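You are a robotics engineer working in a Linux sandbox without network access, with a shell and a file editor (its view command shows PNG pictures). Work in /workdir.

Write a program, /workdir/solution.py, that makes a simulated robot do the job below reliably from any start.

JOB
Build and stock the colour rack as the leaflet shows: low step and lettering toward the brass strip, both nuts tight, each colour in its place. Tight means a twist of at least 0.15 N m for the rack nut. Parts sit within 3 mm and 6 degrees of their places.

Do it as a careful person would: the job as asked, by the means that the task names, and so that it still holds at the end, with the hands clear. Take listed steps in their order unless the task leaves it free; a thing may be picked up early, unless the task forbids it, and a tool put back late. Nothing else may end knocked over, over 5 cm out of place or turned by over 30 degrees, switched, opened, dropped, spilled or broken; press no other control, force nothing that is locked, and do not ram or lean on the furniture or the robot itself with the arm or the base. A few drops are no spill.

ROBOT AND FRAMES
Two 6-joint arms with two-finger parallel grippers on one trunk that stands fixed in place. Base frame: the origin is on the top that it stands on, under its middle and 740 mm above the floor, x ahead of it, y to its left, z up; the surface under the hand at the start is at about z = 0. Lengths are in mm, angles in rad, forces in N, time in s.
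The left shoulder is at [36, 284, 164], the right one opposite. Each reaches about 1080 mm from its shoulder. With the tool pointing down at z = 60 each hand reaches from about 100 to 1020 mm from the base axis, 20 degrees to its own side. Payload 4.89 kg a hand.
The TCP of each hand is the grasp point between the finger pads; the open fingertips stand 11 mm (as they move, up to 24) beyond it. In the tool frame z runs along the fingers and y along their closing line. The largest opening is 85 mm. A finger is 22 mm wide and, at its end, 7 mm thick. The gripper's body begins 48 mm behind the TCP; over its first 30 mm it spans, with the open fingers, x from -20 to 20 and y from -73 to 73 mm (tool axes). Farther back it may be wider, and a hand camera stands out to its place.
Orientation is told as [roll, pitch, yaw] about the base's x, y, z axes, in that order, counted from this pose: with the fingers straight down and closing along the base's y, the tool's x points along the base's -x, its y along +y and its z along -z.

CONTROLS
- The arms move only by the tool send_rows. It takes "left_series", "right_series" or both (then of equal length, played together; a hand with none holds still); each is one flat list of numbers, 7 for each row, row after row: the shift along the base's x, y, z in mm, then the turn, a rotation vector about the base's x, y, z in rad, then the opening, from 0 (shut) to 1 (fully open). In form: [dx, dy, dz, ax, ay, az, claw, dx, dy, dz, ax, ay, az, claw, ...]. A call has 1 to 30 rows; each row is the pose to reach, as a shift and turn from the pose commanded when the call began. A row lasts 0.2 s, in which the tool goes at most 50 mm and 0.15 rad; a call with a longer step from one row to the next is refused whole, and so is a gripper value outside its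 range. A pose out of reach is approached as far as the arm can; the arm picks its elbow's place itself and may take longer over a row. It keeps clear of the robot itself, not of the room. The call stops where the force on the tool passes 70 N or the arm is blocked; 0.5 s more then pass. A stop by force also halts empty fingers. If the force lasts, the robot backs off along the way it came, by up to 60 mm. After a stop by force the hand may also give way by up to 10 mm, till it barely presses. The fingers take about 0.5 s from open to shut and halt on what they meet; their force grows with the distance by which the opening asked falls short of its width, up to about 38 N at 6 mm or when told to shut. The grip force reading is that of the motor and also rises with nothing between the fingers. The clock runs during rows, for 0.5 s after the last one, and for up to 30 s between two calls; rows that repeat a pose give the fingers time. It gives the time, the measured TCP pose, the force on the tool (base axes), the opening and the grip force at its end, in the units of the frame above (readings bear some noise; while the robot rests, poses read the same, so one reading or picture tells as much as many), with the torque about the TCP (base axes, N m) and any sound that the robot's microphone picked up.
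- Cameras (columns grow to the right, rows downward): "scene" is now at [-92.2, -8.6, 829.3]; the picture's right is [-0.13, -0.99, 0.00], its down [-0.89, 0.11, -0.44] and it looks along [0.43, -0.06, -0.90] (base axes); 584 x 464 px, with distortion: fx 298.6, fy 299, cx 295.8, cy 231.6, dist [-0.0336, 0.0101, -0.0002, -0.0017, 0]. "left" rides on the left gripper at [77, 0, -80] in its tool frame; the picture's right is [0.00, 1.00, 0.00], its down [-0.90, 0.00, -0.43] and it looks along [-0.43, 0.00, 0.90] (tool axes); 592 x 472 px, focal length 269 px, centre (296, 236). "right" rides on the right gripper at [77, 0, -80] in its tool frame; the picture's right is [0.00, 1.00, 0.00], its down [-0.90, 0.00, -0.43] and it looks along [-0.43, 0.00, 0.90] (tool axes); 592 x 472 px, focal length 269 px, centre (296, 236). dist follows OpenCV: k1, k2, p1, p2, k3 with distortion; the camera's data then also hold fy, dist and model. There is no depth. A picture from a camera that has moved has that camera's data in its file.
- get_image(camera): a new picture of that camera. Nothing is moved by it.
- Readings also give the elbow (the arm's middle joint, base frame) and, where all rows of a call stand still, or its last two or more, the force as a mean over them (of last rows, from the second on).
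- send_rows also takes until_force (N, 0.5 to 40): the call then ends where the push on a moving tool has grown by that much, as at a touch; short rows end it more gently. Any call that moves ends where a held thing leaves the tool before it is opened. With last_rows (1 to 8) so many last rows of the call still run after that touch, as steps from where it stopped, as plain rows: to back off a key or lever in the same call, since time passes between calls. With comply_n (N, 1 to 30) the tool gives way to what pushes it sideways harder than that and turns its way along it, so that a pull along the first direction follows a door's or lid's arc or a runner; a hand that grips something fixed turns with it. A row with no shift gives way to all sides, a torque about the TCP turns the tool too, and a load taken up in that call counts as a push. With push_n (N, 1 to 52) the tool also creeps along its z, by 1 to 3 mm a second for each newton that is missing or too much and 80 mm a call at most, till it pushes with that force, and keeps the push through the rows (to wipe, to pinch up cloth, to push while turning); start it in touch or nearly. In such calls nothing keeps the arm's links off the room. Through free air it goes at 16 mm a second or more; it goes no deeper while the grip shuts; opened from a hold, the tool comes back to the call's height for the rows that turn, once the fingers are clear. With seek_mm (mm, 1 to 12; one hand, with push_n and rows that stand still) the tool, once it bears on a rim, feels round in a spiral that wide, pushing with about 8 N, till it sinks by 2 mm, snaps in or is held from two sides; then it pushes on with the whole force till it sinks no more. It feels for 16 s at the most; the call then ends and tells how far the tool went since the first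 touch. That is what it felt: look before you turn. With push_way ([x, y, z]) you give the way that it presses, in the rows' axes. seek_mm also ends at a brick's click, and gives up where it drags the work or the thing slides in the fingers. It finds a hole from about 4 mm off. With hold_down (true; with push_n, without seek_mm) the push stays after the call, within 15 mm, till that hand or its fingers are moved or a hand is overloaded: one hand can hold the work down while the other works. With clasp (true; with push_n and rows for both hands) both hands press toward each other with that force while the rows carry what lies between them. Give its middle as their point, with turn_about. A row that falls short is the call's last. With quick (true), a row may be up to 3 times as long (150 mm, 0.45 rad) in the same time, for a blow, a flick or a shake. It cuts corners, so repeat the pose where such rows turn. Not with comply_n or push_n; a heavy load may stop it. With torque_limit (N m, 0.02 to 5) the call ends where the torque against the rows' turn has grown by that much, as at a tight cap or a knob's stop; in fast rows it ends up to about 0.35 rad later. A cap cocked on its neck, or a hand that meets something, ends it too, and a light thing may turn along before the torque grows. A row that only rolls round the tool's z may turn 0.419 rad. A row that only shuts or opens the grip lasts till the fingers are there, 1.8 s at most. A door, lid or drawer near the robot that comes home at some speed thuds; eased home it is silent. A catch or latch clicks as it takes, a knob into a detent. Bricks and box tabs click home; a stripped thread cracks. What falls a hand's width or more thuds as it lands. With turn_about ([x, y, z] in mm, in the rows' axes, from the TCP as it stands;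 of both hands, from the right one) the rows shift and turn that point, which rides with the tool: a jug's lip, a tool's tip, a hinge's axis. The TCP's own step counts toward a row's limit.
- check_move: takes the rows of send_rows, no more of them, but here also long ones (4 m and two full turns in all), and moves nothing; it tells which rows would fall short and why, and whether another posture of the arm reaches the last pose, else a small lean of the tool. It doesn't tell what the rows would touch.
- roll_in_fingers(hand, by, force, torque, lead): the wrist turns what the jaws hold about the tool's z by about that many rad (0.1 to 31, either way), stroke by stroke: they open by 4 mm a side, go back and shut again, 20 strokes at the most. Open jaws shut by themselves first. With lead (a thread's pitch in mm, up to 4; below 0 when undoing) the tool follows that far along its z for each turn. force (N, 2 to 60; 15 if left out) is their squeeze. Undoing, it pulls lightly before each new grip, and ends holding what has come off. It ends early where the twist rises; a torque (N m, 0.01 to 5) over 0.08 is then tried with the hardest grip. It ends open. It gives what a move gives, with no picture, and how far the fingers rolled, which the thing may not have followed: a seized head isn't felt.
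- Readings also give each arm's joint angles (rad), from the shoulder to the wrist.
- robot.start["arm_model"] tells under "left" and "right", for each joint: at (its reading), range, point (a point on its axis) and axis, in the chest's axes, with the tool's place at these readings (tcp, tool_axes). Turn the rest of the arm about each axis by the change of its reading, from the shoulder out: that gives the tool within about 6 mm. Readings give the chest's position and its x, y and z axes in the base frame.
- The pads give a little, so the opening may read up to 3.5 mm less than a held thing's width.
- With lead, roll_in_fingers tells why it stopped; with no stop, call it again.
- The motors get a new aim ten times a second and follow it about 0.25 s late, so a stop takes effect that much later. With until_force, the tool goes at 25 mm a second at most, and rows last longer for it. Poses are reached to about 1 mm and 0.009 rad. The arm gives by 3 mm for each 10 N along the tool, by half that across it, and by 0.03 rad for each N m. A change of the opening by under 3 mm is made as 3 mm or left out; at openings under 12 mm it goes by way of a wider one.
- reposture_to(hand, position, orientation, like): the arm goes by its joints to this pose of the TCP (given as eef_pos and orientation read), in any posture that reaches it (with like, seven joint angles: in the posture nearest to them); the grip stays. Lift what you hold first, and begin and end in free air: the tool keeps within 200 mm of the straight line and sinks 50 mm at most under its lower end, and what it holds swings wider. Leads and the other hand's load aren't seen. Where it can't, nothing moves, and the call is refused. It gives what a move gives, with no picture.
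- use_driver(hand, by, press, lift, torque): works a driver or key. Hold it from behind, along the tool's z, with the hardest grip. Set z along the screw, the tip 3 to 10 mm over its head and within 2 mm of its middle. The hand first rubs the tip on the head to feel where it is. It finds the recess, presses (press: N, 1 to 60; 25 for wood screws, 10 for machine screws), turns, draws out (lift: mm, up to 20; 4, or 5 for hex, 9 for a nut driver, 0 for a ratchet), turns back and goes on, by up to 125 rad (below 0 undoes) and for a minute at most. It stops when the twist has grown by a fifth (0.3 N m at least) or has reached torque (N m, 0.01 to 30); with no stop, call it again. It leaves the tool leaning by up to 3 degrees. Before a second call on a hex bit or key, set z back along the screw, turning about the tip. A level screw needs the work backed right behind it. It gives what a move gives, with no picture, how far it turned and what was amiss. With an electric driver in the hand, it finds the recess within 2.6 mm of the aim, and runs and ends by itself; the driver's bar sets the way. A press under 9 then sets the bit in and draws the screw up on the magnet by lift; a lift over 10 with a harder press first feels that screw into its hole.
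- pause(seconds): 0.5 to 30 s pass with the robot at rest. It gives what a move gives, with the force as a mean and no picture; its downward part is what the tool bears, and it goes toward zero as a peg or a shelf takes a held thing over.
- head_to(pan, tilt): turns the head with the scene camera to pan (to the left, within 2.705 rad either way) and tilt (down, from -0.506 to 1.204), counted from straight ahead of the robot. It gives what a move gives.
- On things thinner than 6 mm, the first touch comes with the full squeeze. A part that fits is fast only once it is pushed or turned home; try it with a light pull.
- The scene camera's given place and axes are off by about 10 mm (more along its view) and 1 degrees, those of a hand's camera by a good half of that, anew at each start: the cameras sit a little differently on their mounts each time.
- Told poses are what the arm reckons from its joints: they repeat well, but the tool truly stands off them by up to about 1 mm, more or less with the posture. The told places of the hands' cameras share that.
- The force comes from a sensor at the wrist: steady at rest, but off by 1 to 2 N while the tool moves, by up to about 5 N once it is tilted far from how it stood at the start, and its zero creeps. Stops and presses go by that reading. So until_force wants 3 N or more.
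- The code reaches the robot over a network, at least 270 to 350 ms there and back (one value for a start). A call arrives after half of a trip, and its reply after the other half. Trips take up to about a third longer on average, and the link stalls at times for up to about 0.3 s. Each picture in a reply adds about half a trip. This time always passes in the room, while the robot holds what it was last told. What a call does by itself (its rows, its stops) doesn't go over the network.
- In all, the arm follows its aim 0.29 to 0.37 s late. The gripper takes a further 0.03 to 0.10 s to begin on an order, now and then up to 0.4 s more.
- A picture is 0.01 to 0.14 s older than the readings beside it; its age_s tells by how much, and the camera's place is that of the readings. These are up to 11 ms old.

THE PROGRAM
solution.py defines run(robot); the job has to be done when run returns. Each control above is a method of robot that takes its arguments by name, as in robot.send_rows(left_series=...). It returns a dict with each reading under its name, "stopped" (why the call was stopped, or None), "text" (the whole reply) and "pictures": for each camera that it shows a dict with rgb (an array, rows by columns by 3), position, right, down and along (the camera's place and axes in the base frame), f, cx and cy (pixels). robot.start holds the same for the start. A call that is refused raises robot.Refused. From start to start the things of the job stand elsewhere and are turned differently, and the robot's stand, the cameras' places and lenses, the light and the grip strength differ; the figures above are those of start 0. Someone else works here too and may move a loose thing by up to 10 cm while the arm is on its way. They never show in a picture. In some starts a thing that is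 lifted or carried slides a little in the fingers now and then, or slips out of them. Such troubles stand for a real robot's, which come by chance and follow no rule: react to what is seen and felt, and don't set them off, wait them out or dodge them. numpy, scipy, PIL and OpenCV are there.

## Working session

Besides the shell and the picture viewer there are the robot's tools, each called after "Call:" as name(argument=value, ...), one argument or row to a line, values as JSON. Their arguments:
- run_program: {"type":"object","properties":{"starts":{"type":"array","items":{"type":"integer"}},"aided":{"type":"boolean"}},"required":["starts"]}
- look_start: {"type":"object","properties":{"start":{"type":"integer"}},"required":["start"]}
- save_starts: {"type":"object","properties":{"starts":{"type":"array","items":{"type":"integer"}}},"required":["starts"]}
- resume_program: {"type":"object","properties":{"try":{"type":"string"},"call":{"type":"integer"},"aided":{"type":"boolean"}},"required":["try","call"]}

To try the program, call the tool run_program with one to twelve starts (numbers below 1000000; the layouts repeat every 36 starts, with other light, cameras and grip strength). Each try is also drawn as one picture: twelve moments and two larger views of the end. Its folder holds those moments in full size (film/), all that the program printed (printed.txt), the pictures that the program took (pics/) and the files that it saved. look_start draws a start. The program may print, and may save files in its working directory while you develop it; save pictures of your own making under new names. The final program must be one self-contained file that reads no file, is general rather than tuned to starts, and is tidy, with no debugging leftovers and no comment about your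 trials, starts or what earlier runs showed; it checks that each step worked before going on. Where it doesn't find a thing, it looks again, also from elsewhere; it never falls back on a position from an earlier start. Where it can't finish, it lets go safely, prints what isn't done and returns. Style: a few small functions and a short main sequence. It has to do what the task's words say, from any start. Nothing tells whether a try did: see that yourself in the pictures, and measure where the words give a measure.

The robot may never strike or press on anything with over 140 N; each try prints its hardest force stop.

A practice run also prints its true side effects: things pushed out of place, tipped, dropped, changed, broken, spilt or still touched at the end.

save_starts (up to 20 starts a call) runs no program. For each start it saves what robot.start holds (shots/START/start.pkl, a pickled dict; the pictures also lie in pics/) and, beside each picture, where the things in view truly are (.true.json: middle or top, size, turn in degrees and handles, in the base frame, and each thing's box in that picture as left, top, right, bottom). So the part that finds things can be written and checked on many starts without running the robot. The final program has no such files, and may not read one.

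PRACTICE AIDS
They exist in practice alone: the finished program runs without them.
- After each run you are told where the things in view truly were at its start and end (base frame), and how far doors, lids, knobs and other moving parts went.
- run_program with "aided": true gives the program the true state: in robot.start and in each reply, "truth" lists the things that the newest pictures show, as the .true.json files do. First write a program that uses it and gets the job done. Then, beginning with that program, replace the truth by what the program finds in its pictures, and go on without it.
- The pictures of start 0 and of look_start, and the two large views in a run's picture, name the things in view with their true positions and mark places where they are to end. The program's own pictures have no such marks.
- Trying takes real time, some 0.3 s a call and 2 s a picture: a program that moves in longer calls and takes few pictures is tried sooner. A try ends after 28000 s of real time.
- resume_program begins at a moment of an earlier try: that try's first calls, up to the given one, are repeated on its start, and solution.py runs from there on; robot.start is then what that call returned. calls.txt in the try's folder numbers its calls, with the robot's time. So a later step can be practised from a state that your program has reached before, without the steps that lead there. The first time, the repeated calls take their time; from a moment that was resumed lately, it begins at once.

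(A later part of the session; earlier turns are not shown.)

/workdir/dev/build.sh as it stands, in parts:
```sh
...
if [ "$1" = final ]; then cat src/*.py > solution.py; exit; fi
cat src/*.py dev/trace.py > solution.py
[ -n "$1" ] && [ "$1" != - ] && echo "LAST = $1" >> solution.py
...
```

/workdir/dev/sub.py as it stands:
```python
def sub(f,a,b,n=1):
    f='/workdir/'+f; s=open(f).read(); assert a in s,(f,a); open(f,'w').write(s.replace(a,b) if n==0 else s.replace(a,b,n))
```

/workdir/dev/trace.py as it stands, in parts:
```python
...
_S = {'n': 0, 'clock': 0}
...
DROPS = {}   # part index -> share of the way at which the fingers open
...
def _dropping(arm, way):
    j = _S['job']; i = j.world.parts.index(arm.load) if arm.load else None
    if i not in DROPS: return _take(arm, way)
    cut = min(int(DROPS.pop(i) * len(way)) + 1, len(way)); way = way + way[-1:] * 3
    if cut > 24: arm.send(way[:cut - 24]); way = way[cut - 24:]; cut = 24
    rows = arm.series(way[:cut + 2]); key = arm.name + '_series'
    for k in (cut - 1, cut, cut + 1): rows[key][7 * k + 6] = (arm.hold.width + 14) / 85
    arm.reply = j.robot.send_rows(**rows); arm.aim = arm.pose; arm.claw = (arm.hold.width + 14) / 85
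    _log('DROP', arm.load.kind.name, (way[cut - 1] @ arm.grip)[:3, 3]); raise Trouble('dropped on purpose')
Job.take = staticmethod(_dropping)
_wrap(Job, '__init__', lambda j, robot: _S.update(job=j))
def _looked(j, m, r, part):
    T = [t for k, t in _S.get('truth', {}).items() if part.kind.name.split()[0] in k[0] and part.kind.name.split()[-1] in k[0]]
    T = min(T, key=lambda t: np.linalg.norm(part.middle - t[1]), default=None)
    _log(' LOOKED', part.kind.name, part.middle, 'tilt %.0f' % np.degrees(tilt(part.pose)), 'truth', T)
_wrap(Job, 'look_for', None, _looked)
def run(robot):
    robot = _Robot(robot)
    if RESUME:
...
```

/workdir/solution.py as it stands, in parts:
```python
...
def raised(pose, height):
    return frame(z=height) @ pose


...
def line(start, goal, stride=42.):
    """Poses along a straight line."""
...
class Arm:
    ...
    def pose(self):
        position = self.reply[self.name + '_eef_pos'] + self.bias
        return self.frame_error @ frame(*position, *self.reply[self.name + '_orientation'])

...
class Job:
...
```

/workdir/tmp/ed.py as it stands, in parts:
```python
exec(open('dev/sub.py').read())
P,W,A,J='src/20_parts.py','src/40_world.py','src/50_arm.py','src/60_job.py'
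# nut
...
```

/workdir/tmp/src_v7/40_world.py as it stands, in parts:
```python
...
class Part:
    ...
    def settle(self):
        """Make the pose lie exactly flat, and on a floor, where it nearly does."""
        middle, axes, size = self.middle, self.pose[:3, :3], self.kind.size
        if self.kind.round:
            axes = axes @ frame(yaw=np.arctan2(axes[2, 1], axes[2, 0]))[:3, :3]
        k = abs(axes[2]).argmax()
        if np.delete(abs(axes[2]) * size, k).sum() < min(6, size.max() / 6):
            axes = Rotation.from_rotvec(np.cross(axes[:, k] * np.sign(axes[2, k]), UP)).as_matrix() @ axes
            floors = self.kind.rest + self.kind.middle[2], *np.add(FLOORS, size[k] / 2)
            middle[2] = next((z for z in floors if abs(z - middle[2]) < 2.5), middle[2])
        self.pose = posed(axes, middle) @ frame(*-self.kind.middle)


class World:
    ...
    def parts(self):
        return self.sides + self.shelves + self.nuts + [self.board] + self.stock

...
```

```bash
cd /workdir; cat dev/ev.sh; W=200 dev/ev.sh runs/051_start57 60 520 | head -90
```

```text
#!/bin/bash
# dev/ev.sh RUNDIR from to : events only
grep -v "   no:\|fit inspect\|until_force': 4\|fit fit_l.*agree 0.[6-9]\|fit fit_l.*agree 1\|fit rack True\|fit measure\|   review\|bias jump" $1/log.txt | awk -v a=${2:-0} -v b=${3:-99999} '{n=substr($1,2)+0} n>=a && n<=b' | sed 's/  */ /g; s/stopped in row/row/; s/; the commanded pose is now the measured one//; s/(right hand): //; s/(left hand): //; s/{.hand.*0.8}//' | cut -c1-${W:-170}
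[72 128s] survey plinth(360,-98) side(289,131) side(289,80) shelf(235,-298) shelf(290,-476) shelf(371,-364) nut(372,231) nut(224,8) back(556,-380) red(284,325) orange(258,250) green(220,311) blue(0,15
[72 128s] ==== part 0 side
[75 150s] plan left hand [311.35 80.08 80.7 0. 0. 0. ] w 6 goal [395.94 12.66 83.39 0. 0. -0.08]
[81 159s] picked, opening 6.1 F [0.2, -0.2, -0.4]
[93 188s] fit fit_held side right agree 0.90 [0.1 0. 0.13] [0. 5. 0.]
[97 196s] lower: True calls 2 [ 0.18 -0.05 -0.56] F [-0.3, -0.7, 0.0]
[103 205s] seated [-0.32 -0.09 0. 0. 0. 0.66]
[103 205s] ==== part 1 side
[106 210s] plan left hand [311.32 131.86 80.7 0. 0. -0. ] w 6 goal [ 377.75 -214.49 83.45 0. 0. -0.08]
[112 220s] picked, opening 6.1 F [-0.7, -0.2, 0.0]
[116 228s] send_rows {} z 220.6 F [0.1, -1.0, -0.7] open 19.8 {'heard': 'thud'} 
[116 228s] DROP side [335.16 -1.58 139.81]
[116 228s] !! travel dropped on purpose
[132 270s] find side False (array([348.69, -74.88, 201.55]), 'tilt 0.00')
[160 329s] find side False (array([348.69, -74.88, 201.55]), 'tilt 0.00')
[160 329s] find side False (array([348.69, -74.88, 201.55]), 'tilt 0.00')
[192 418s] find side False (array([348.69, -74.88, 201.55]), 'tilt 0.00')
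[192 418s] find side True (array([373.28, 3.27, 61.5 ]), 'tilt 0.00')
[194 437s] LOOKED side [373.28 3.27 61.5 ] tilt 0 truth (192, [373.0, 9.0, 64.0], -94.0, 6)
[198 450s] plan right hand [419.96 -14.99 84.27 0. -0.65 1.55] w 66 goal [ 401.27 -233.88 87.02 -0. -0.65 1.49]
[199 450s] !! pick it is not where it was seen
[215 490s] find side False (array([373.28, 3.27, 61.5 ]), 'tilt 0.00')
[248 571s] find side False (array([373.28, 3.27, 61.5 ]), 'tilt 0.00')
[248 571s] find side True (array([418.08, -2.64, 61.5 ]), 'tilt 0.00')
[250 593s] LOOKED side [418.08 -2.64 61.5 ] tilt 0 truth (248, [373.0, 9.0, 64.0], -94.0, 6)
[254 605s] plan right hand [368.56 -10.39 84.27 0. -0.65 1.37] w 66 goal [ 404.08 -199.13 87.02 0. -0.65 -1.65]
[255 605s] fit fit_level side right agree 0.21 [1.8 7.78 0. ] [ 0. 0. 150.]
[255 605s] !! pick it is not where it was seen
[267 625s] find silver pot False (array([ 154.76, -165.29, 13. ]), 'tilt 0.00')
[267 625s] find side False (array([418.08, -2.64, 61.5 ]), 'tilt 0.00')
[295 686s] find side False (array([418.08, -2.64, 61.5 ]), 'tilt 0.00')
[295 686s] find side False (array([418.08, -2.64, 61.5 ]), 'tilt 0.00')
[327 775s] find side False (array([418.08, -2.64, 61.5 ]), 'tilt 0.00')
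[327 775s] find side True (array([373.54, 3.14, 61.5 ]), 'tilt 0.00')
[329 794s] LOOKED side [373.54 3.14 61.5 ] tilt 0 truth (327, [373.0, 9.0, 64.0], -94.0, 6)
[333 805s] plan right hand [420.11 -16.62 82.05 0. 0.92 -1.59] w 66 goal [ 401.17 -235.15 84.79 0. 0.92 -1.65]
[334 805s] fit fit_level side right agree 0.47 [-0.24 5.88 0. ] [ 0. 0. -110.]
[336 807s] fit fit_level side right agree 0.39 [ 0.07 -2.06 0. ] [ 0. 0. 28.]
[339 811s] fit fit_level side right agree 0.32 [0.12 0.2 0. ] [ 0. 0. -4.]
[340 814s] picked, opening 65.9 F [-1.0, 0.7, 3.2]
[353 851s] fit fit_held side left agree 0.43 [-1.3 0. 0.6] [-0. 74. 0.]
[353 851s] HELD 0.43 [-1.3 0. 0.6 -0. 0.07 0. ]
[356 859s] CATCH [ 0.26 -0.1 10.3 ] F [-2.0, 0.0, 1.2] M [-0.04, -0.25, -0.24]
[357 861s] RUB [-1.24 0.1 10.3 ] F [0.2, 1.2, 4.3] M [0.0, -0.26, -0.17]
[358 863s] RUB [ 1.46 -0.9 9.1 ] F [-2.4, -0.3, 0.8] M [-0.15, -0.15, -0.2]
[359 865s] RUB [-1.04 2.1 8.8 ] F [-0.5, -0.7, 2.4] M [0.1, -0.12, -0.37]
[360 867s] RUB [-1.24 -2.5 9.1 ] F [-2.9, 1.0, 1.3] M [0.02, -0.05, -0.36]
[361 869s] RUB [-2.04 0.3 9.7 ] F [0.8, -1.1, 4.1] M [-0.08, -0.13, -0.26]
[362 871s] RUB [1.76 1.2 8.6 ] F [-3.1, 0.7, 3.5] M [0.07, 0.06, -0.39]
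[363 873s] RUB [-0.64 -1.5 8.9 ] F [0.1, -1.2, 5.6] M [-0.14, -0.1, -0.45]
[364 875s] RUB [0.26 0.3 8.8 ] F [-1.0, 0.6, 2.7] M [0.17, 0.08, -0.31]
[365 877s] RUB [-1.64 0. 8.8 ] F [0.9, -0.6, 4.3] M [0.08, -0.08, -0.4]
[366 879s] RUB [ 1.56 -0.1 8.5 ] F [-3.3, -0.8, 2.3] M [-0.1, 0.01, -0.3]
[367 881s] RUB [-1.04 1.7 8.8 ] F [-0.2, 0.0, 4.7] M [-0.1, -0.18, -0.44]
[368 883s] RUB [-1.64 -2.3 8.6 ] F [-1.2, -0.9, 1.8] M [0.13, -0.15, -0.39]
[368 883s] lower: False calls 14 [-1.64 -2.3 8.6 ] F [-1.2, -0.9, 1.8]
[382 927s] fit fit_held side left agree 0.50 [ 0.24 0. -0.5 ] [-0. 29. -0.]
[382 927s] HELD 0.50 [ 0.24 0. -0.5 -0. 0.03 -0. ]
[389 941s] CATCH [ 0.24 -0.25 8.65] F [-2.1, -0.6, 0.0] M [0.03, -0.21, -0.21]
[390 943s] RUB [-0.66 0.75 8.15] F [0.1, -0.9, 4.2] M [0.13, -0.03, -0.47]
[391 945s] RUB [ 0.64 -0.55 7.45] F [-4.0, -1.3, 1.5] M [0.03, 0.19, -0.32]
[392 947s] RUB [-0.36 1.85 7.55] F [2.4, 0.3, 3.4] M [0.14, 0.11, -0.5]
[393 949s] RUB [-1.16 -2.45 8.15] F [-0.5, -0.3, 3.2] M [0.19, -0.11, -0.44]
[394 951s] RUB [-1.16 -0.15 8.65] F [3.1, -1.4, 4.1] M [0.0, -0.19, -0.37]
[395 953s] RUB [0.74 1.35 7.55] F [-1.9, 0.7, 0.8] M [0.15, -0.02, -0.17]
[396 955s] RUB [-0.16 -1.45 7.15] F [1.7, -1.2, 3.4] M [-0.08, -0.12, -0.37]
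[397 957s] RUB [-0.16 -0.05 6.95] F [-0.5, 0.3, 3.3] M [0.14, -0.04, -0.34]
[398 959s] RUB [-0.56 0.35 7.45] F [3.3, -0.5, 4.7] M [0.16, -0.11, -0.52]
[399 961s] RUB [ 0.54 -0.65 6.85] F [-4.1, -1.3, 4.1] M [0.07, 0.09, -0.42]
[400 963s] RUB [-0.46 2.45 5.45] F [2.1, -0.4, 0.4] M [0.05, -0.18, -0.36]
[401 965s] RUB [-0.66 -2.65 4.05] F [1.3, 0.1, 1.0] M [0.13, -0.18, -0.39]
[401 965s] lower: False calls 14 [-0.66 -2.65 4.05] F [1.3, 0.1, 1.0]
[415 1008s] fit fit_held side left agree 0.73 [ 0.44 -0. -0.37] [-0. 38. 0.]
[415 1008s] HELD 0.73 [ 0.44 -0. -0.37 -0. 0.04 0. ]
[418 1015s] lower: True calls 2 [ 0.18 -0.1 1.07] F [-1.9, 1.0, 1.3]
[424 1026s] fit rack False right agree 0.26 [0. 0. 0.] [ 0. 0. -0.]
[424 1026s] fit rack False right agree 0.26 [0. 0. 0.] [ 0. 0. -0.]
[424 1026s] fit rack False right agree 0.26 [0. 0. 0.] [ 0. 0. -0.]
[424 1026s] fit rack False right agree 0.26 [0. 0. 0.] [ 0. 0. -0.]
[427 1030s] fit rack False right agree 0.31 [0. 0. 0.] [ 0. 0. -0.]
[427 1030s] fit rack False right agree 0.31 [0. 0. 0.] [ 0. 0. -0.]
[427 1030s] fit rack False right agree 0.31 [0. 0. 0.] [ 0. 0. -0.]
[427 1030s] fit rack False right agree 0.31 [0. 0. 0.] [ 0. 0. -0.]
[430 1033s] fit rack False right agree 0.35 [0. 0. 0.] [ 0. 0. -0.]
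[430 1033s] fit rack False right agree 0.35 [0. 0. 0.] [ 0. 0. -0.]
[430 1033s] fit rack False right agree 0.35 [0. 0. 0.] [ 0. 0. -0.]
[430 1033s] fit rack False right agree 0.35 [0. 0. 0.] [ 0. 0. -0.]
[430 1033s] !! inspect the rack is not where it was seen
[439 1049s] find side True (array([ 356.72, -212.58, 61.5 ]), 'tilt 0.00')
[442 1065s] LOOKED side [ 356.72 -212.58 61.5 ] tilt 0 truth (439, [356.0, -213.0, 64.0], -94.0, 0)
```

```bash
cd /workdir; W=200 dev/ev.sh runs/051_start55 60 520 | head -70; echo; W=200 dev/ev.sh runs/051_start56 60 520 | head -60
```

```text
[72 122s] survey plinth(404,34) side(297,279) side(293,227) shelf(341,-422) shelf(334,-190) shelf(378,-306) nut(413,352) nut(452,285) back(638,-194) red(210,411) orange(323,430) green(468,427) blue(46
[72 122s] ==== part 0 side
[75 143s] plan left hand [315.35 226.27 80.7 0. 0. -0.07] w 6 goal [433.81 147.87 83.37 0. 0. -0.03]
[81 152s] picked, opening 6.1 F [-0.1, -0.3, 0.5]
[93 184s] fit fit_held side right agree 0.93 [-0.59 0. 0.05] [ 0. 5. -0.]
[97 191s] CATCH [ 0.32 -0.11 7.35] F [-0.2, 0.4, -0.3] M [-0.07, -0.02, 0.01]
[98 193s] RUB [-1.08 0.48 1.85] F [2.9, -0.7, 0.8] M [-0.09, -0.06, -0.02]
[98 193s] lower: True calls 3 [-1.08 0.48 1.85] F [2.9, -0.7, 0.8]
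[104 202s] seated [-0.53 0.36 0. 0. 0. 0.39]
[104 202s] ==== part 1 side
[107 207s] plan left hand [319.02 277.87 80.7 0. 0. -0.07] w 6 goal [427.98 -80.03 83.23 0. 0. -0.03]
[113 216s] picked, opening 6.1 F [-0.1, 0.1, 0.1]
[117 224s] send_rows {} z 220.3 F [-0.1, 0.5, -0.1] open 20.0 {'heard': 'thud'} 
[117 224s] DROP side [373.46 133.66 139.81]
[117 224s] !! travel dropped on purpose
[129 244s] find side False (array([393.6 , 61.59, 200.99]), 'tilt 0.01')
[162 323s] find side False (array([393.6 , 61.59, 200.99]), 'tilt 0.01')
[162 323s] find side True (array([503.68, 134.04, 61.5 ]), 'tilt 0.00')
[164 345s] LOOKED side [503.68 134.04 61.5 ] tilt 0 truth (162, [412.0, 144.0, 64.0], -92.0, 6)
[168 359s] plan left hand [455.34 120.76 84.27 -0. -0.65 1.48] w 66 goal [453.44 -63.28 86.8 0. -0.65 -1.6 ]
[169 359s] fit fit_level side left agree 0.15 [1.06 1.19 0. ] [ 0. 0. -33.]
[169 359s] !! pick it is not where it was seen
[181 380s] find side False (array([503.68, 134.04, 61.5 ]), 'tilt 0.00')
[214 460s] find side False (array([503.68, 134.04, 61.5 ]), 'tilt 0.00')
[214 460s] find side True (array([410.93, 134.95, 61.5 ]), 'tilt 0.00')
[216 481s] LOOKED side [410.93 134.95 61.5 ] tilt 0 truth (214, [412.0, 144.0, 64.0], -92.0, 6)
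[220 495s] plan right hand [458.73 118.4 82.05 0. 0.92 -1.53] w 66 goal [452.46 -99.41 84.57 -0. 0.92 -1.6 ]
[221 495s] fit fit_level side right agree 0.29 [ 1.02 -2.5 0. ] [ 0. 0. 38.]
[223 497s] fit fit_level side right agree 0.21 [0.33 0.67 0. ] [ 0. 0. -10.]
[223 497s] !! pick it is not where it was seen
[239 536s] find side False (array([411.95, 132.45, 61.5 ]), 'tilt 0.00')
[272 617s] find side False (array([411.95, 132.45, 61.5 ]), 'tilt 0.00')
[272 617s] find side True (array([412.26, 125.76, 61.5 ]), 'tilt 0.00')
[274 639s] LOOKED side [412.26 125.76 61.5 ] tilt 0 truth (272, [412.0, 144.0, 64.0], -92.0, 6)
[278 654s] plan right hand [461.77 117.91 84.27 -0. -0.65 1.77] w 66 goal [452.5 -98.14 86.8 0. -0.65 1.54]
[279 654s] fit fit_level side right agree 0.41 [-0.3 3.11 0. ] [0. 0. 0.]
[281 656s] fit fit_level side right agree 0.29 [ 0.73 -1.99 0. ] [ 0. 0. 29.]
[284 660s] fit fit_level side right agree 0.23 [1.55 2.42 0. ] [ 0. 0. 75.]
[284 660s] !! pick it is not where it was seen
[315 718s] find side False (array([412.7 , 126.88, 61.5 ]), 'tilt 0.00')
[315 718s] find side True (array([333.18, 163.18, 61.5 ]), 'tilt 0.00')
[317 736s] LOOKED side [333.18 163.18 61.5 ] tilt 0 truth (315, [363.0, 153.0, 73.0], -93.0, 11)
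[322 754s] plan right hand [311.19 163.86 80.7 0. 0. 3.11] w 6 goal [427.98 -80.03 83.23 0. 0. -0.03]
[323 754s] fit fit_level side right agree 0.25 [ 1.98 -0.06 0. ] [ 0. 0. -3.]
[325 756s] fit fit_level side right agree 0.24 [ 2.15 -0.2 0. ] [0. 0. 4.]
[328 763s] !! pick the fingers closed to 0 mm
[345 805s] find blue bottle True (array([473.11, 233.17, 34. ]), 'tilt 0.00')
[345 805s] find side True (array([374.62, 227.27, 21.26]), 'tilt 1.54')
[357 836s] LOOKED side [374.21 227.09 20.22] tilt 88 truth (354, [375.0, 228.0, 19.0], -4.0, 89)
[357 836s] !! plan it is out of reach
[367 856s] find side True (array([374.46, 226.97, 20.99]), 'tilt 1.53')
[379 886s] LOOKED side [374.37 226.93 19.91] tilt 88 truth (376, [375.0, 228.0, 19.0], -4.0, 89)
[379 886s] !! plan it is out of reach
[409 951s] find side False (array([374.37, 226.93, 19.91]), 'tilt 1.54')
[409 951s] find side True (array([374.34, 227.13, 20.87]), 'tilt 1.54')
[421 990s] LOOKED side [374.31 227.06 20.31] tilt 88 truth (418, [375.0, 228.0, 19.0], -4.0, 89)
[421 990s] !! plan it is out of reach
[431 1012s] find side True (array([374.51, 226.73, 20.79]), 'tilt 1.53')
[443 1042s] LOOKED side [374.2 227. 20.33] tilt 88 truth (440, [375.0, 228.0, 19.0], -4.0, 89)
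[443 1042s] !! plan it is out of reach
[453 1062s] find side True (array([374.29, 226.98, 20.87]), 'tilt 1.53')
[465 1092s] LOOKED side [374.31 226.93 19.83] tilt 88 truth (462, [375.0, 228.0, 19.0], -4.0, 89)
[465 1092s] !! plan it is out of reach
[495 1157s] find side False (array([374.31, 226.93, 19.83]), 'tilt 1.54')
[495 1157s] find side True (array([442.23, 139.87, 61.5 ]), 'tilt 0.00')
[497 1177s] LOOKED side [442.23 139.87 61.5 ] tilt 0 truth (495, [412.0, 144.0, 64.0], -92.0, 6)
[501 1192s] plan right hand [487.41 118.16 84.27 0. -0.65 1.48] w 66 goal [452.5 -98.14 86.8 0. -0.65 1.54]
[502 1192s] fit fit_level side right agree 0.14 [-6.44 4.99 0. ] [ 0. 0. 42.]
[502 1192s] !! pick it is not where it was seen
[518 1232s] find side False (array([442.23, 139.87, 61.5 ]), 'tilt 0.00')

[72 126s] survey plinth(386,-76) side(344,115) side(340,166) shelf(297,-349) shelf(277,-486) shelf(374,-261) nut(179,365) nut(485,200) back(600,-336) red(328,250) orange(106,251) green(450,316) blue(4
[72 126s] ==== part 0 side
[75 146s] plan left hand [362.1 168.79 80.7 0. 0. 0.09] w 6 goal [423.05 35.18 82.58 0. 0. -0.09]
[81 156s] picked, opening 6.0 F [0.4, -0.1, 0.3]
[93 186s] fit fit_held side right agree 0.93 [ 0.52 -0. -0.55] [ 0. 7. -0.]
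[97 194s] lower: True calls 2 [ 0.42 0.18 -0.33] F [0.2, 0.1, 1.1]
[103 204s] seated [ 0.35 0.23 -0. 0. 0. 0.35]
[103 204s] ==== part 1 side
[106 209s] plan left hand [366.82 117.43 80.7 0. 0. 0.09] w 6 goal [ 402.35 -191.74 82.49 0. 0. -0.09]
[112 219s] picked, opening 6.0 F [0.5, -0.2, -0.1]
[116 227s] DROP side [376.47 -16.78 139.95]
[116 227s] !! travel dropped on purpose
[132 269s] find side False (array([383.49, -90.29, 201.22]), 'tilt 0.00')
[160 327s] find side False (array([383.49, -90.29, 201.22]), 'tilt 0.00')
[160 327s] find side True (array([375.69, 26.53, 61.5 ]), 'tilt 0.00')
[162 349s] LOOKED side [375.69 26.53 61.5 ] tilt 0 truth (160, [375.0, 29.0, 72.0], -90.0, 15)
[162 349s] !! plan it is out of reach
[172 372s] find teal pot True (array([121.15, -63.89, 10.85]), 'tilt 0.39')
[172 372s] find side False (array([375.69, 26.53, 61.5 ]), 'tilt 0.00')
[205 455s] find side False (array([375.69, 26.53, 61.5 ]), 'tilt 0.00')
[205 455s] find side True (array([360.33, 26.5 , 61.5 ]), 'tilt 0.00')
[207 475s] LOOKED side [360.33 26.5 61.5 ] tilt 0 truth (205, [375.0, 29.0, 72.0], -90.0, 15)
[207 475s] !! plan it is out of reach
[237 542s] find side False (array([360.33, 26.5 , 61.5 ]), 'tilt 0.00')
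[237 542s] find side True (array([403.08, 23.33, 61.5 ]), 'tilt 0.00')
[239 558s] LOOKED side [403.08 23.33 61.5 ] tilt 0 truth (237, [401.0, 43.0, 64.0], -95.0, 6)
[243 572s] plan right hand [452.14 13.03 84.27 0. -0.65 1.72] w 66 goal [ 425.68 -211.36 86.06 -0. -0.65 1.48]
[244 572s] fit fit_level side right agree 0.20 [-0.25 -3.99 0. ] [ 0. 0. 62.]
[244 572s] !! pick it is not where it was seen
[260 612s] find side False (array([403.08, 23.33, 61.5 ]), 'tilt 0.00')
[293 694s] find side False (array([403.08, 23.33, 61.5 ]), 'tilt 0.00')
[293 694s] find side False (array([403.08, 23.33, 61.5 ]), 'tilt 0.00')
[325 785s] find side False (array([403.08, 23.33, 61.5 ]), 'tilt 0.00')
[325 785s] find side True (array([465.13, 58.71, 61.5 ]), 'tilt 0.00')
[327 803s] LOOKED side [465.13 58.71 61.5 ] tilt 0 truth (325, [401.0, 43.0, 64.0], -95.0, 6)
[327 803s] !! plan it is out of reach
[337 826s] find side False (array([465.13, 58.71, 61.5 ]), 'tilt 0.00')
[370 908s] find side False (array([465.13, 58.71, 61.5 ]), 'tilt 0.00')
[370 908s] find side True (array([403.45, 24.09, 61.5 ]), 'tilt 0.00')
[372 928s] LOOKED side [403.45 24.09 61.5 ] tilt 0 truth (370, [401.0, 43.0, 64.0], -95.0, 6)
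[376 940s] plan right hand [453.03 14.07 82.05 -0. 0.92 -1.39] w 66 goal [ 425.56 -212.62 83.83 0. 0.92 -1.66]
[377 940s] fit fit_level side right agree 0.11 [-0.1 4.48 -0. ] [ 0. 0. 30.]
[377 940s] !! pick it is not where it was seen
[409 1004s] find side False (array([403.45, 24.09, 61.5 ]), 'tilt 0.00')
[409 1004s] find side True (array([402.36, 24.12, 61.5 ]), 'tilt 0.00')
[411 1021s] LOOKED side [402.36 24.12 61.5 ] tilt 0 truth (409, [401.0, 43.0, 64.0], -95.0, 6)
[415 1034s] plan right hand [451.55 14.49 84.27 -0. -0.65 1.73] w 66 goal [ 425.68 -211.36 86.06 -0. -0.65 1.48]
[416 1034s] fit fit_level side right agree 0.02 [-2.94 -3.12 -0. ] [ 0. 0. 71.]
[416 1034s] !! pick it is not where it was seen
[432 1075s] find side False (array([402.36, 24.12, 61.5 ]), 'tilt 0.00')
[465 1158s] find side False (array([402.36, 24.12, 61.5 ]), 'tilt 0.00')
[465 1158s] find side True (array([356.97, 26.34, 61.5 ]), 'tilt 0.00')
[467 1178s] LOOKED side [356.97 26.34 61.5 ] tilt 0 truth (465, [375.0, 29.0, 72.0], -90.0, 15)
[471 1190s] plan left hand [401.11 50.1 84.27 -0. -0.65 -1.43] w 66 goal [ 428.82 -176.63 86.06 0. -0.65 -1.66]
[472 1190s] fit fit_level side left agree 0.30 [ 6.15 -11.02 -0. ] [ 0. 0. -34.]
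[472 1190s] !! pick it is not where it was seen
[484 1210s] find side False (array([356.97, 26.34, 61.5 ]), 'tilt 0.00')
[517 1292s] find side False (array([356.97, 26.34, 61.5 ]), 'tilt 0.00')
[517 1292s] find side True (array([403.73, 23.54, 61.5 ]), 'tilt 0.00')
[519 1312s] LOOKED side [403.73 23.54 61.5 ] tilt 0 truth (517, [401.0, 43.0, 64.0], -95.0, 6)
```

```bash
cd /workdir; ls runs/051_start55 | head -20; ls runs/051_start55/pics | sed -n 1,200p | tr '\n' ' ' | cut -c1-2500; cat dev/fake.py; cat dev/sheet.py
```

```text
calls.txt
f0076_fit_level_side.jpg
f0078_fit_level_side.jpg
f0086_rack.jpg
f0093_fit_held_side.jpg
f0104_inspect_side.jpg
f0104_rack.jpg
f0108_fit_level_side.jpg
f0110_fit_level_side.jpg
f0169_fit_level_side.jpg
f0221_fit_level_side.jpg
f0223_fit_level_side.jpg
f0279_fit_level_side.jpg
f0281_fit_level_side.jpg
f0284_fit_level_side.jpg
f0323_fit_level_side.jpg
f0325_fit_level_side.jpg
f0354_fit_level_side.jpg
f0354_fit_loose_side.jpg
f0376_fit_level_side.jpg
000_left.json 000_left.png 000_right.json 000_right.png 000_scene.json 000_scene.png 007_right.json 007_right.png 012_right.json 012_right.png 015_right.json 015_right.png 019_right.json 019_right.png 023_right.json 023_right.png 026_right.json 026_right.png 030_right.json 030_right.png 034_right.json 034_right.png 038_right.json 038_right.png 041_right.json 041_right.png 045_right.json 045_right.png 048_right.json 048_right.png 057_left.json 057_left.png 061_left.json 061_left.png 064_left.json 064_left.png 068_left.json 068_left.png 072_left.json 072_left.png 075_left.json 075_left.png 079_left.json 079_left.png 083_left.json 083_left.png 086_left.json 086_left.png 090_left.json 090_left.png 095_left.json 095_left.png 097_left.json 097_left.png 107_left.json 107_left.png 112_right.json 112_right.png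 129_left.json 129_left.png 133_left.json 133_left.png 135_left.json 135_left.png 150_left.json 150_left.png 153_left.json 153_left.png 157_left.json 157_left.png 167_right.json 167_right.png 170_right.json 170_right.png 173_right.json 173_right.png 177_right.json 177_right.png 185_left.json 185_left.png 188_left.json 188_left.png 191_left.json 191_left.png 194_left.json 194_left.png 203_left.json 203_left.png 209_left.json 209_left.png 212_left.json 212_left.png 216_left.json 216_left.png 225_right.json 225_right.png 228_right.json 228_right.png 231_right.json 231_right.png 235_right.json 235_right.png 243_left.json 243_left.png 246_left.json 246_left.png 249_left.json 249_left.png 252_left.json 252_left.png 260_right.json 260_right.png 262_right.json 262_right.png 273_left.json 273_left.png 277_left.json 277_left.png 280_left.json 280_left.png 289_right.json 289_right.png 292_right.json 292_right.png 295_right.json 295_right.png 298_right.json 298_right.png 306_left.json 306_left.png 309_left.json 309_left.png 312_left.json 312_left.png 315_left.json 315_left.png 323_right.json 323_right.png 325_right.json 325_right.png 328_right.json 328_right.png 335_right.json 335_right.png 338_right.json 338_right.png 341_right.json 341_right.png 344_right.json 344_right.png 352_left.json 352_left.png 355_left.json 355_left.png 358_left.json 358_left.png 361_left.json 361_left.png 370_right.json 370_right.png 372_right.json 372_right.png 387_left.json 387_left.png 390_left.json 390_left.png 393_left.json 393_left.png 396_left.json 396_left.png 399_left.json 399_left.png 402_left.json 402_left.png 410_left.json 410_left.png 413_left.json 413_left.png 416_left.json 416_lef
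exec(open('/workdir/dev/off.py').read())
class FakeRobot:
    class Refused(Exception): pass
    def __init__(s): s.start=pickle.load(open('/workdir/shots/3/start.pkl','rb'))
    def check_move(s,**k): return {'text':'every row is in reach'}
def load_state(path):
    st=pickle.load(open(path,'rb')); j=Job(FakeRobot()); w=j.world; w.backdrop=st['fixed'][st['fixed'][:,0]>100]
    kinds={k.name:(k,s) for r,s in zip(ROWS,w.shelves) for k in r.values()}
    w.stock=[Part(kinds[n][0],pl,[kinds[n][1]]) for n,pl,_,_ in st['poses'][9:]]
    for p,(n,pl,pose,inst) in zip([w.plinth]+w.parts,st['poses']): p.pose,p.installed=pose,inst
    for a,d in zip(j.arms,st['arms']): a.__dict__.update(d)
    for p,h in zip(w.parts,st.get('homes',[])): p.home=h
    w.spots=st.get('spots',[level(p.home) for p in w.parts if p.installed and not p.kind.stand and p.home is not None])
    return j
import json
def pic(j,path,opening=85.):
    d=json.load(open(path.replace('.png','.json'))); d['rgb']=cv2.imread(path)[:,:,::-1]
    arm=j.arms['left' in os.path.basename(path)]; v=View(d,arm); v.opening=opening; v.path=os.path.basename(path); return v
def survey_views(j,run):
    n=pickle.load(open(run+'/state00.pkl','rb'))['n']
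    k=sum('get_image' in l and int(l.split()[0])<=n for l in open(run+'/calls.txt'))
    P=sorted((p for p in glob.glob(run+'/pics/*.png') if '/000_' not in p),key=lambda p:int(os.path.basename(p).split('_')[0]))[:k]
    return [pic(j,p).hide_hand() for p in P]
def picof(run,call):
    """path of the picture taken at a call number"""
    L=[l.split() for l in open(run+'/calls.txt')]; L=[int(l[0]) for l in L if l and l[0].isdigit() and 'get_image' in l]
    P=sorted((p for p in glob.glob(run+'/pics/*.png') if '/000_' not in p),key=lambda p:int(os.path.basename(p).split('_')[0]))
    return P[L.index(call)-len(L)]
import sys,cv2,numpy as np
# dev/sheet.py COLS SCALE files... -> tmp/m.png
c,s=int(sys.argv[1]),float(sys.argv[2]); ims=[cv2.imread(f) for f in sys.argv[3:]]
h,w=int(ims[0].shape[0]*s),int(ims[0].shape[1]*s); ims=[cv2.resize(i,(w,h),interpolation=cv2.INTER_AREA) for i in ims]
while len(ims)%c: ims.append(ims[0]*0)
cv2.imwrite('/workdir/tmp/m.png',np.vstack([np.hstack(ims[i:i+c]) for i in range(0,len(ims),c)]))
```

```bash
cd /workdir; python3 dev/sheet.py 3 0.9 runs/051_start55/pics/{129_left,133_left,135_left}.png $(for r in 56 57; do ls runs/051_start$r/pics/1[2-4]*.png | head -3; done)
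```

```text
(no output)
```

View /workdir/tmp/m.png

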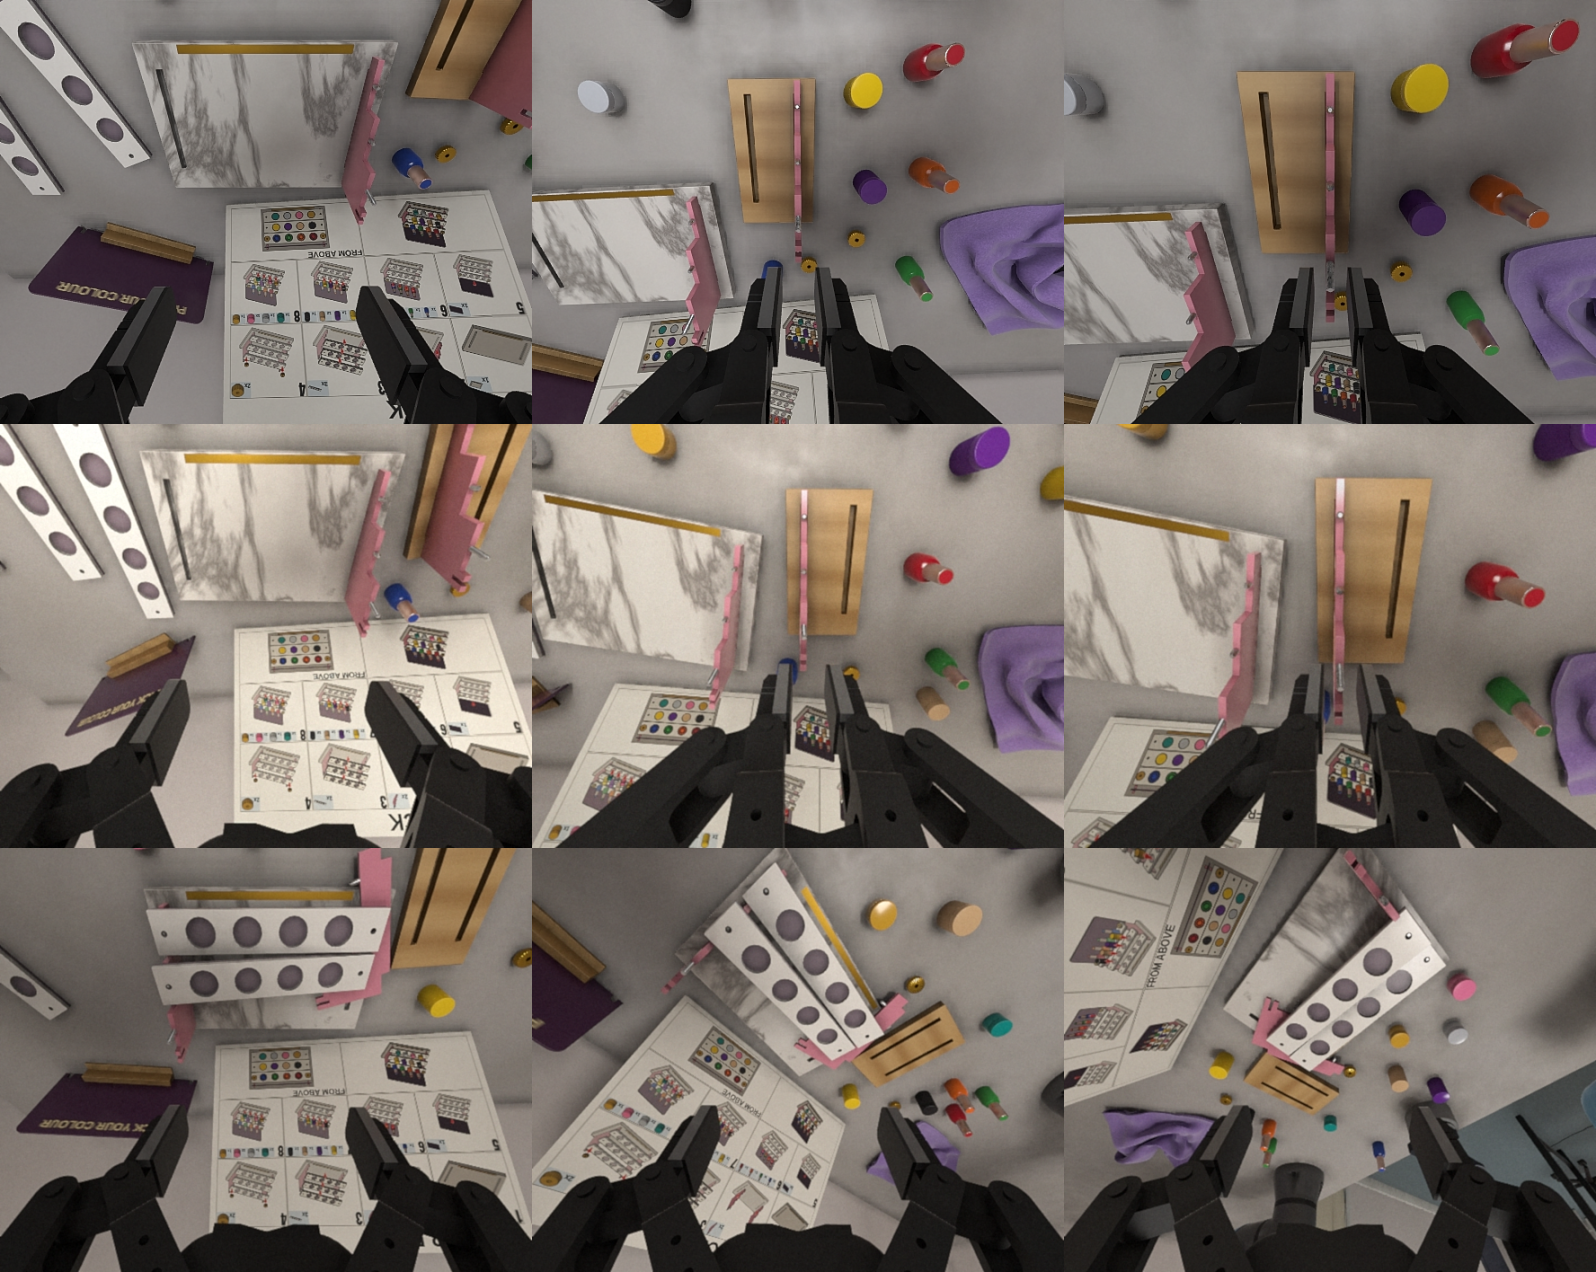

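```bash
cd /workdir; cat > dev/after.py <<'E'
import sys,glob,os
# dev/after.py RUN CALL N : paths of the first N pictures taken after a call
run,call,n=sys.argv[1],int(sys.argv[2]),int(sys.argv[3])
L=[l.split() for l in open(run+'/calls.txt')]; L=[int(l[0]) for l in L if l and l[0].isdigit() and 'get_image' in l]
P=sorted((p for p in glob.glob(run+'/pics/*.png') if '/000_' not in p),key=lambda p:int(os.path.basename(p).split('_')[0]))
print(*[P[i-len(L)] for i,c in enumerate(L) if c>=call][:n])
E
python3 dev/sheet.py 3 0.9 $(for r in 55 56 57; do python3 dev/after.py runs/051_start$r 117 3; done)
```

```text
(no output)
```

View /workdir/tmp/m.png

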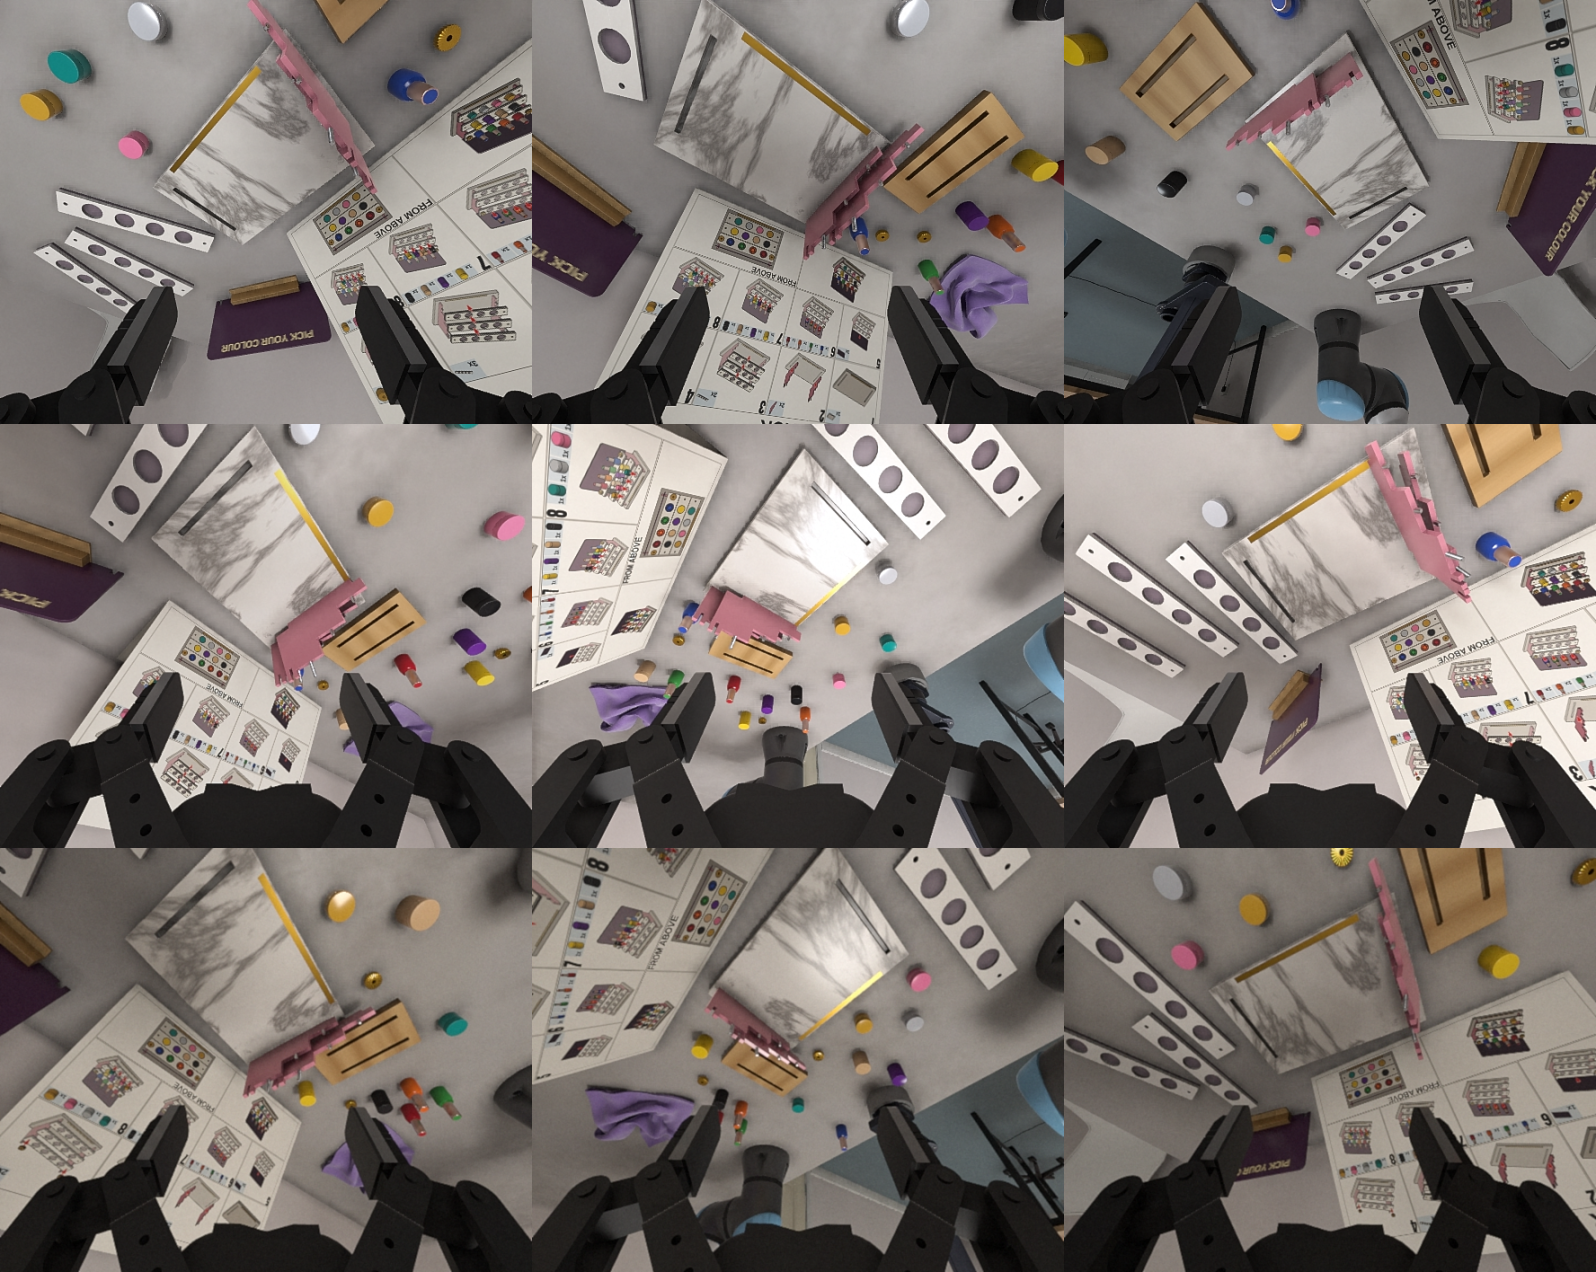

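```bash
cd /workdir; cat dev/sub.py dev/build.sh; cat > tmp/e1.py <<'E'
exec(open('/workdir/dev/sub.py').read())
sub('src/40_world.py', "return self.sides + self.shelves + self.nuts + [self.board] + self.stock", "return self.sides[::-1] + self.shelves + self.nuts + [self.board] + self.stock")
sub('src/40_world.py', """        if np.delete(abs(axes[2]) * size, k).sum() < min(6, size.max() / 6):
""", """        slopes = np.delete(abs(axes[2]), k)
        if slopes @ np.delete(size, k) < min(6, size.max() / 6) and (self.kind.round or slopes.max() * size[k] < 6):
""")
sub('dev/trace.py', """    cut = min(int(DROPS.pop(i) * len(way)) + 1, len(way)); way = way + way[-1:] * 3
""", """    share = DROPS.pop(i)
    if share == 9: share = np.random.default_rng([i, int(j.world.spots[0][0, 3] if 0 else _S.setdefault('seed', j.world.plinth.pose[0, 3] * 100))]).uniform() ** 2
    cut = min(int(share * len(way)) + 1, len(way)); way = way + way[-1:] * 3
""")
sub('dev/trace.py', """Job.take = staticmethod(_dropping)
""", """Job.take = staticmethod(_dropping)
_lift = Job.lift
def _lifting(j, arm, part):
    i = j.world.parts.index(part)
    if DROPS.get(i) == 9 and np.random.default_rng([i, 7, int(_S.setdefault('seed', j.world.plinth.pose[0, 3] * 100))]).uniform() < .25 or DROPS.get(i, 0) < 0:
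        DROPS[i] = 0; return _dropping(arm, line(arm.aim, raised(arm.aim, 31), 10.)[-1:])
    return _lift(j, arm, part)
Job.lift = _lifting
""")
E
python3 tmp/e1.py; DROPS="0:9,1:9" dev/build.sh 1; grep -n "^DROPS\|^LAST\|^RESUME" solution.py
```

```text
def sub(f,a,b,n=1):
    f='/workdir/'+f; s=open(f).read(); assert a in s,(f,a); open(f,'w').write(s.replace(a,b) if n==0 else s.replace(a,b,n))
#!/bin/bash
# dev/build.sh [LAST part index] [state pkl]   -> traced solution.py ; dev/build.sh final -> clean
cd /workdir
if [ "$1" = final ]; then cat src/*.py > solution.py; exit; fi
cat src/*.py dev/trace.py > solution.py
[ -n "$1" ] && [ "$1" != - ] && echo "LAST = $1" >> solution.py
[ -n "$2" ] && python3 -c "
import pickle,zlib,base64,numpy as np
st=pickle.load(open('$2','rb')); st['fixed']=st['fixed'].astype(np.float16).astype(np.float32); import sys; print('resume at call',st['n'],file=sys.stderr)
print('import zlib,base64; RESUME = zlib.decompress(base64.b64decode(%r))'%base64.b64encode(zlib.compress(pickle.dumps(st))))" >> solution.py
python3 -m py_compile solution.py
[ -n "$DROPS" ] && echo "DROPS.update({$DROPS})" >> solution.py
exit 0
1820:RESUME = LAST = None
1821:DROPS = {}   # part index -> share of the way at which the fingers open
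1868:LAST = 1
1869:DROPS.update({0:9,1:9})
```

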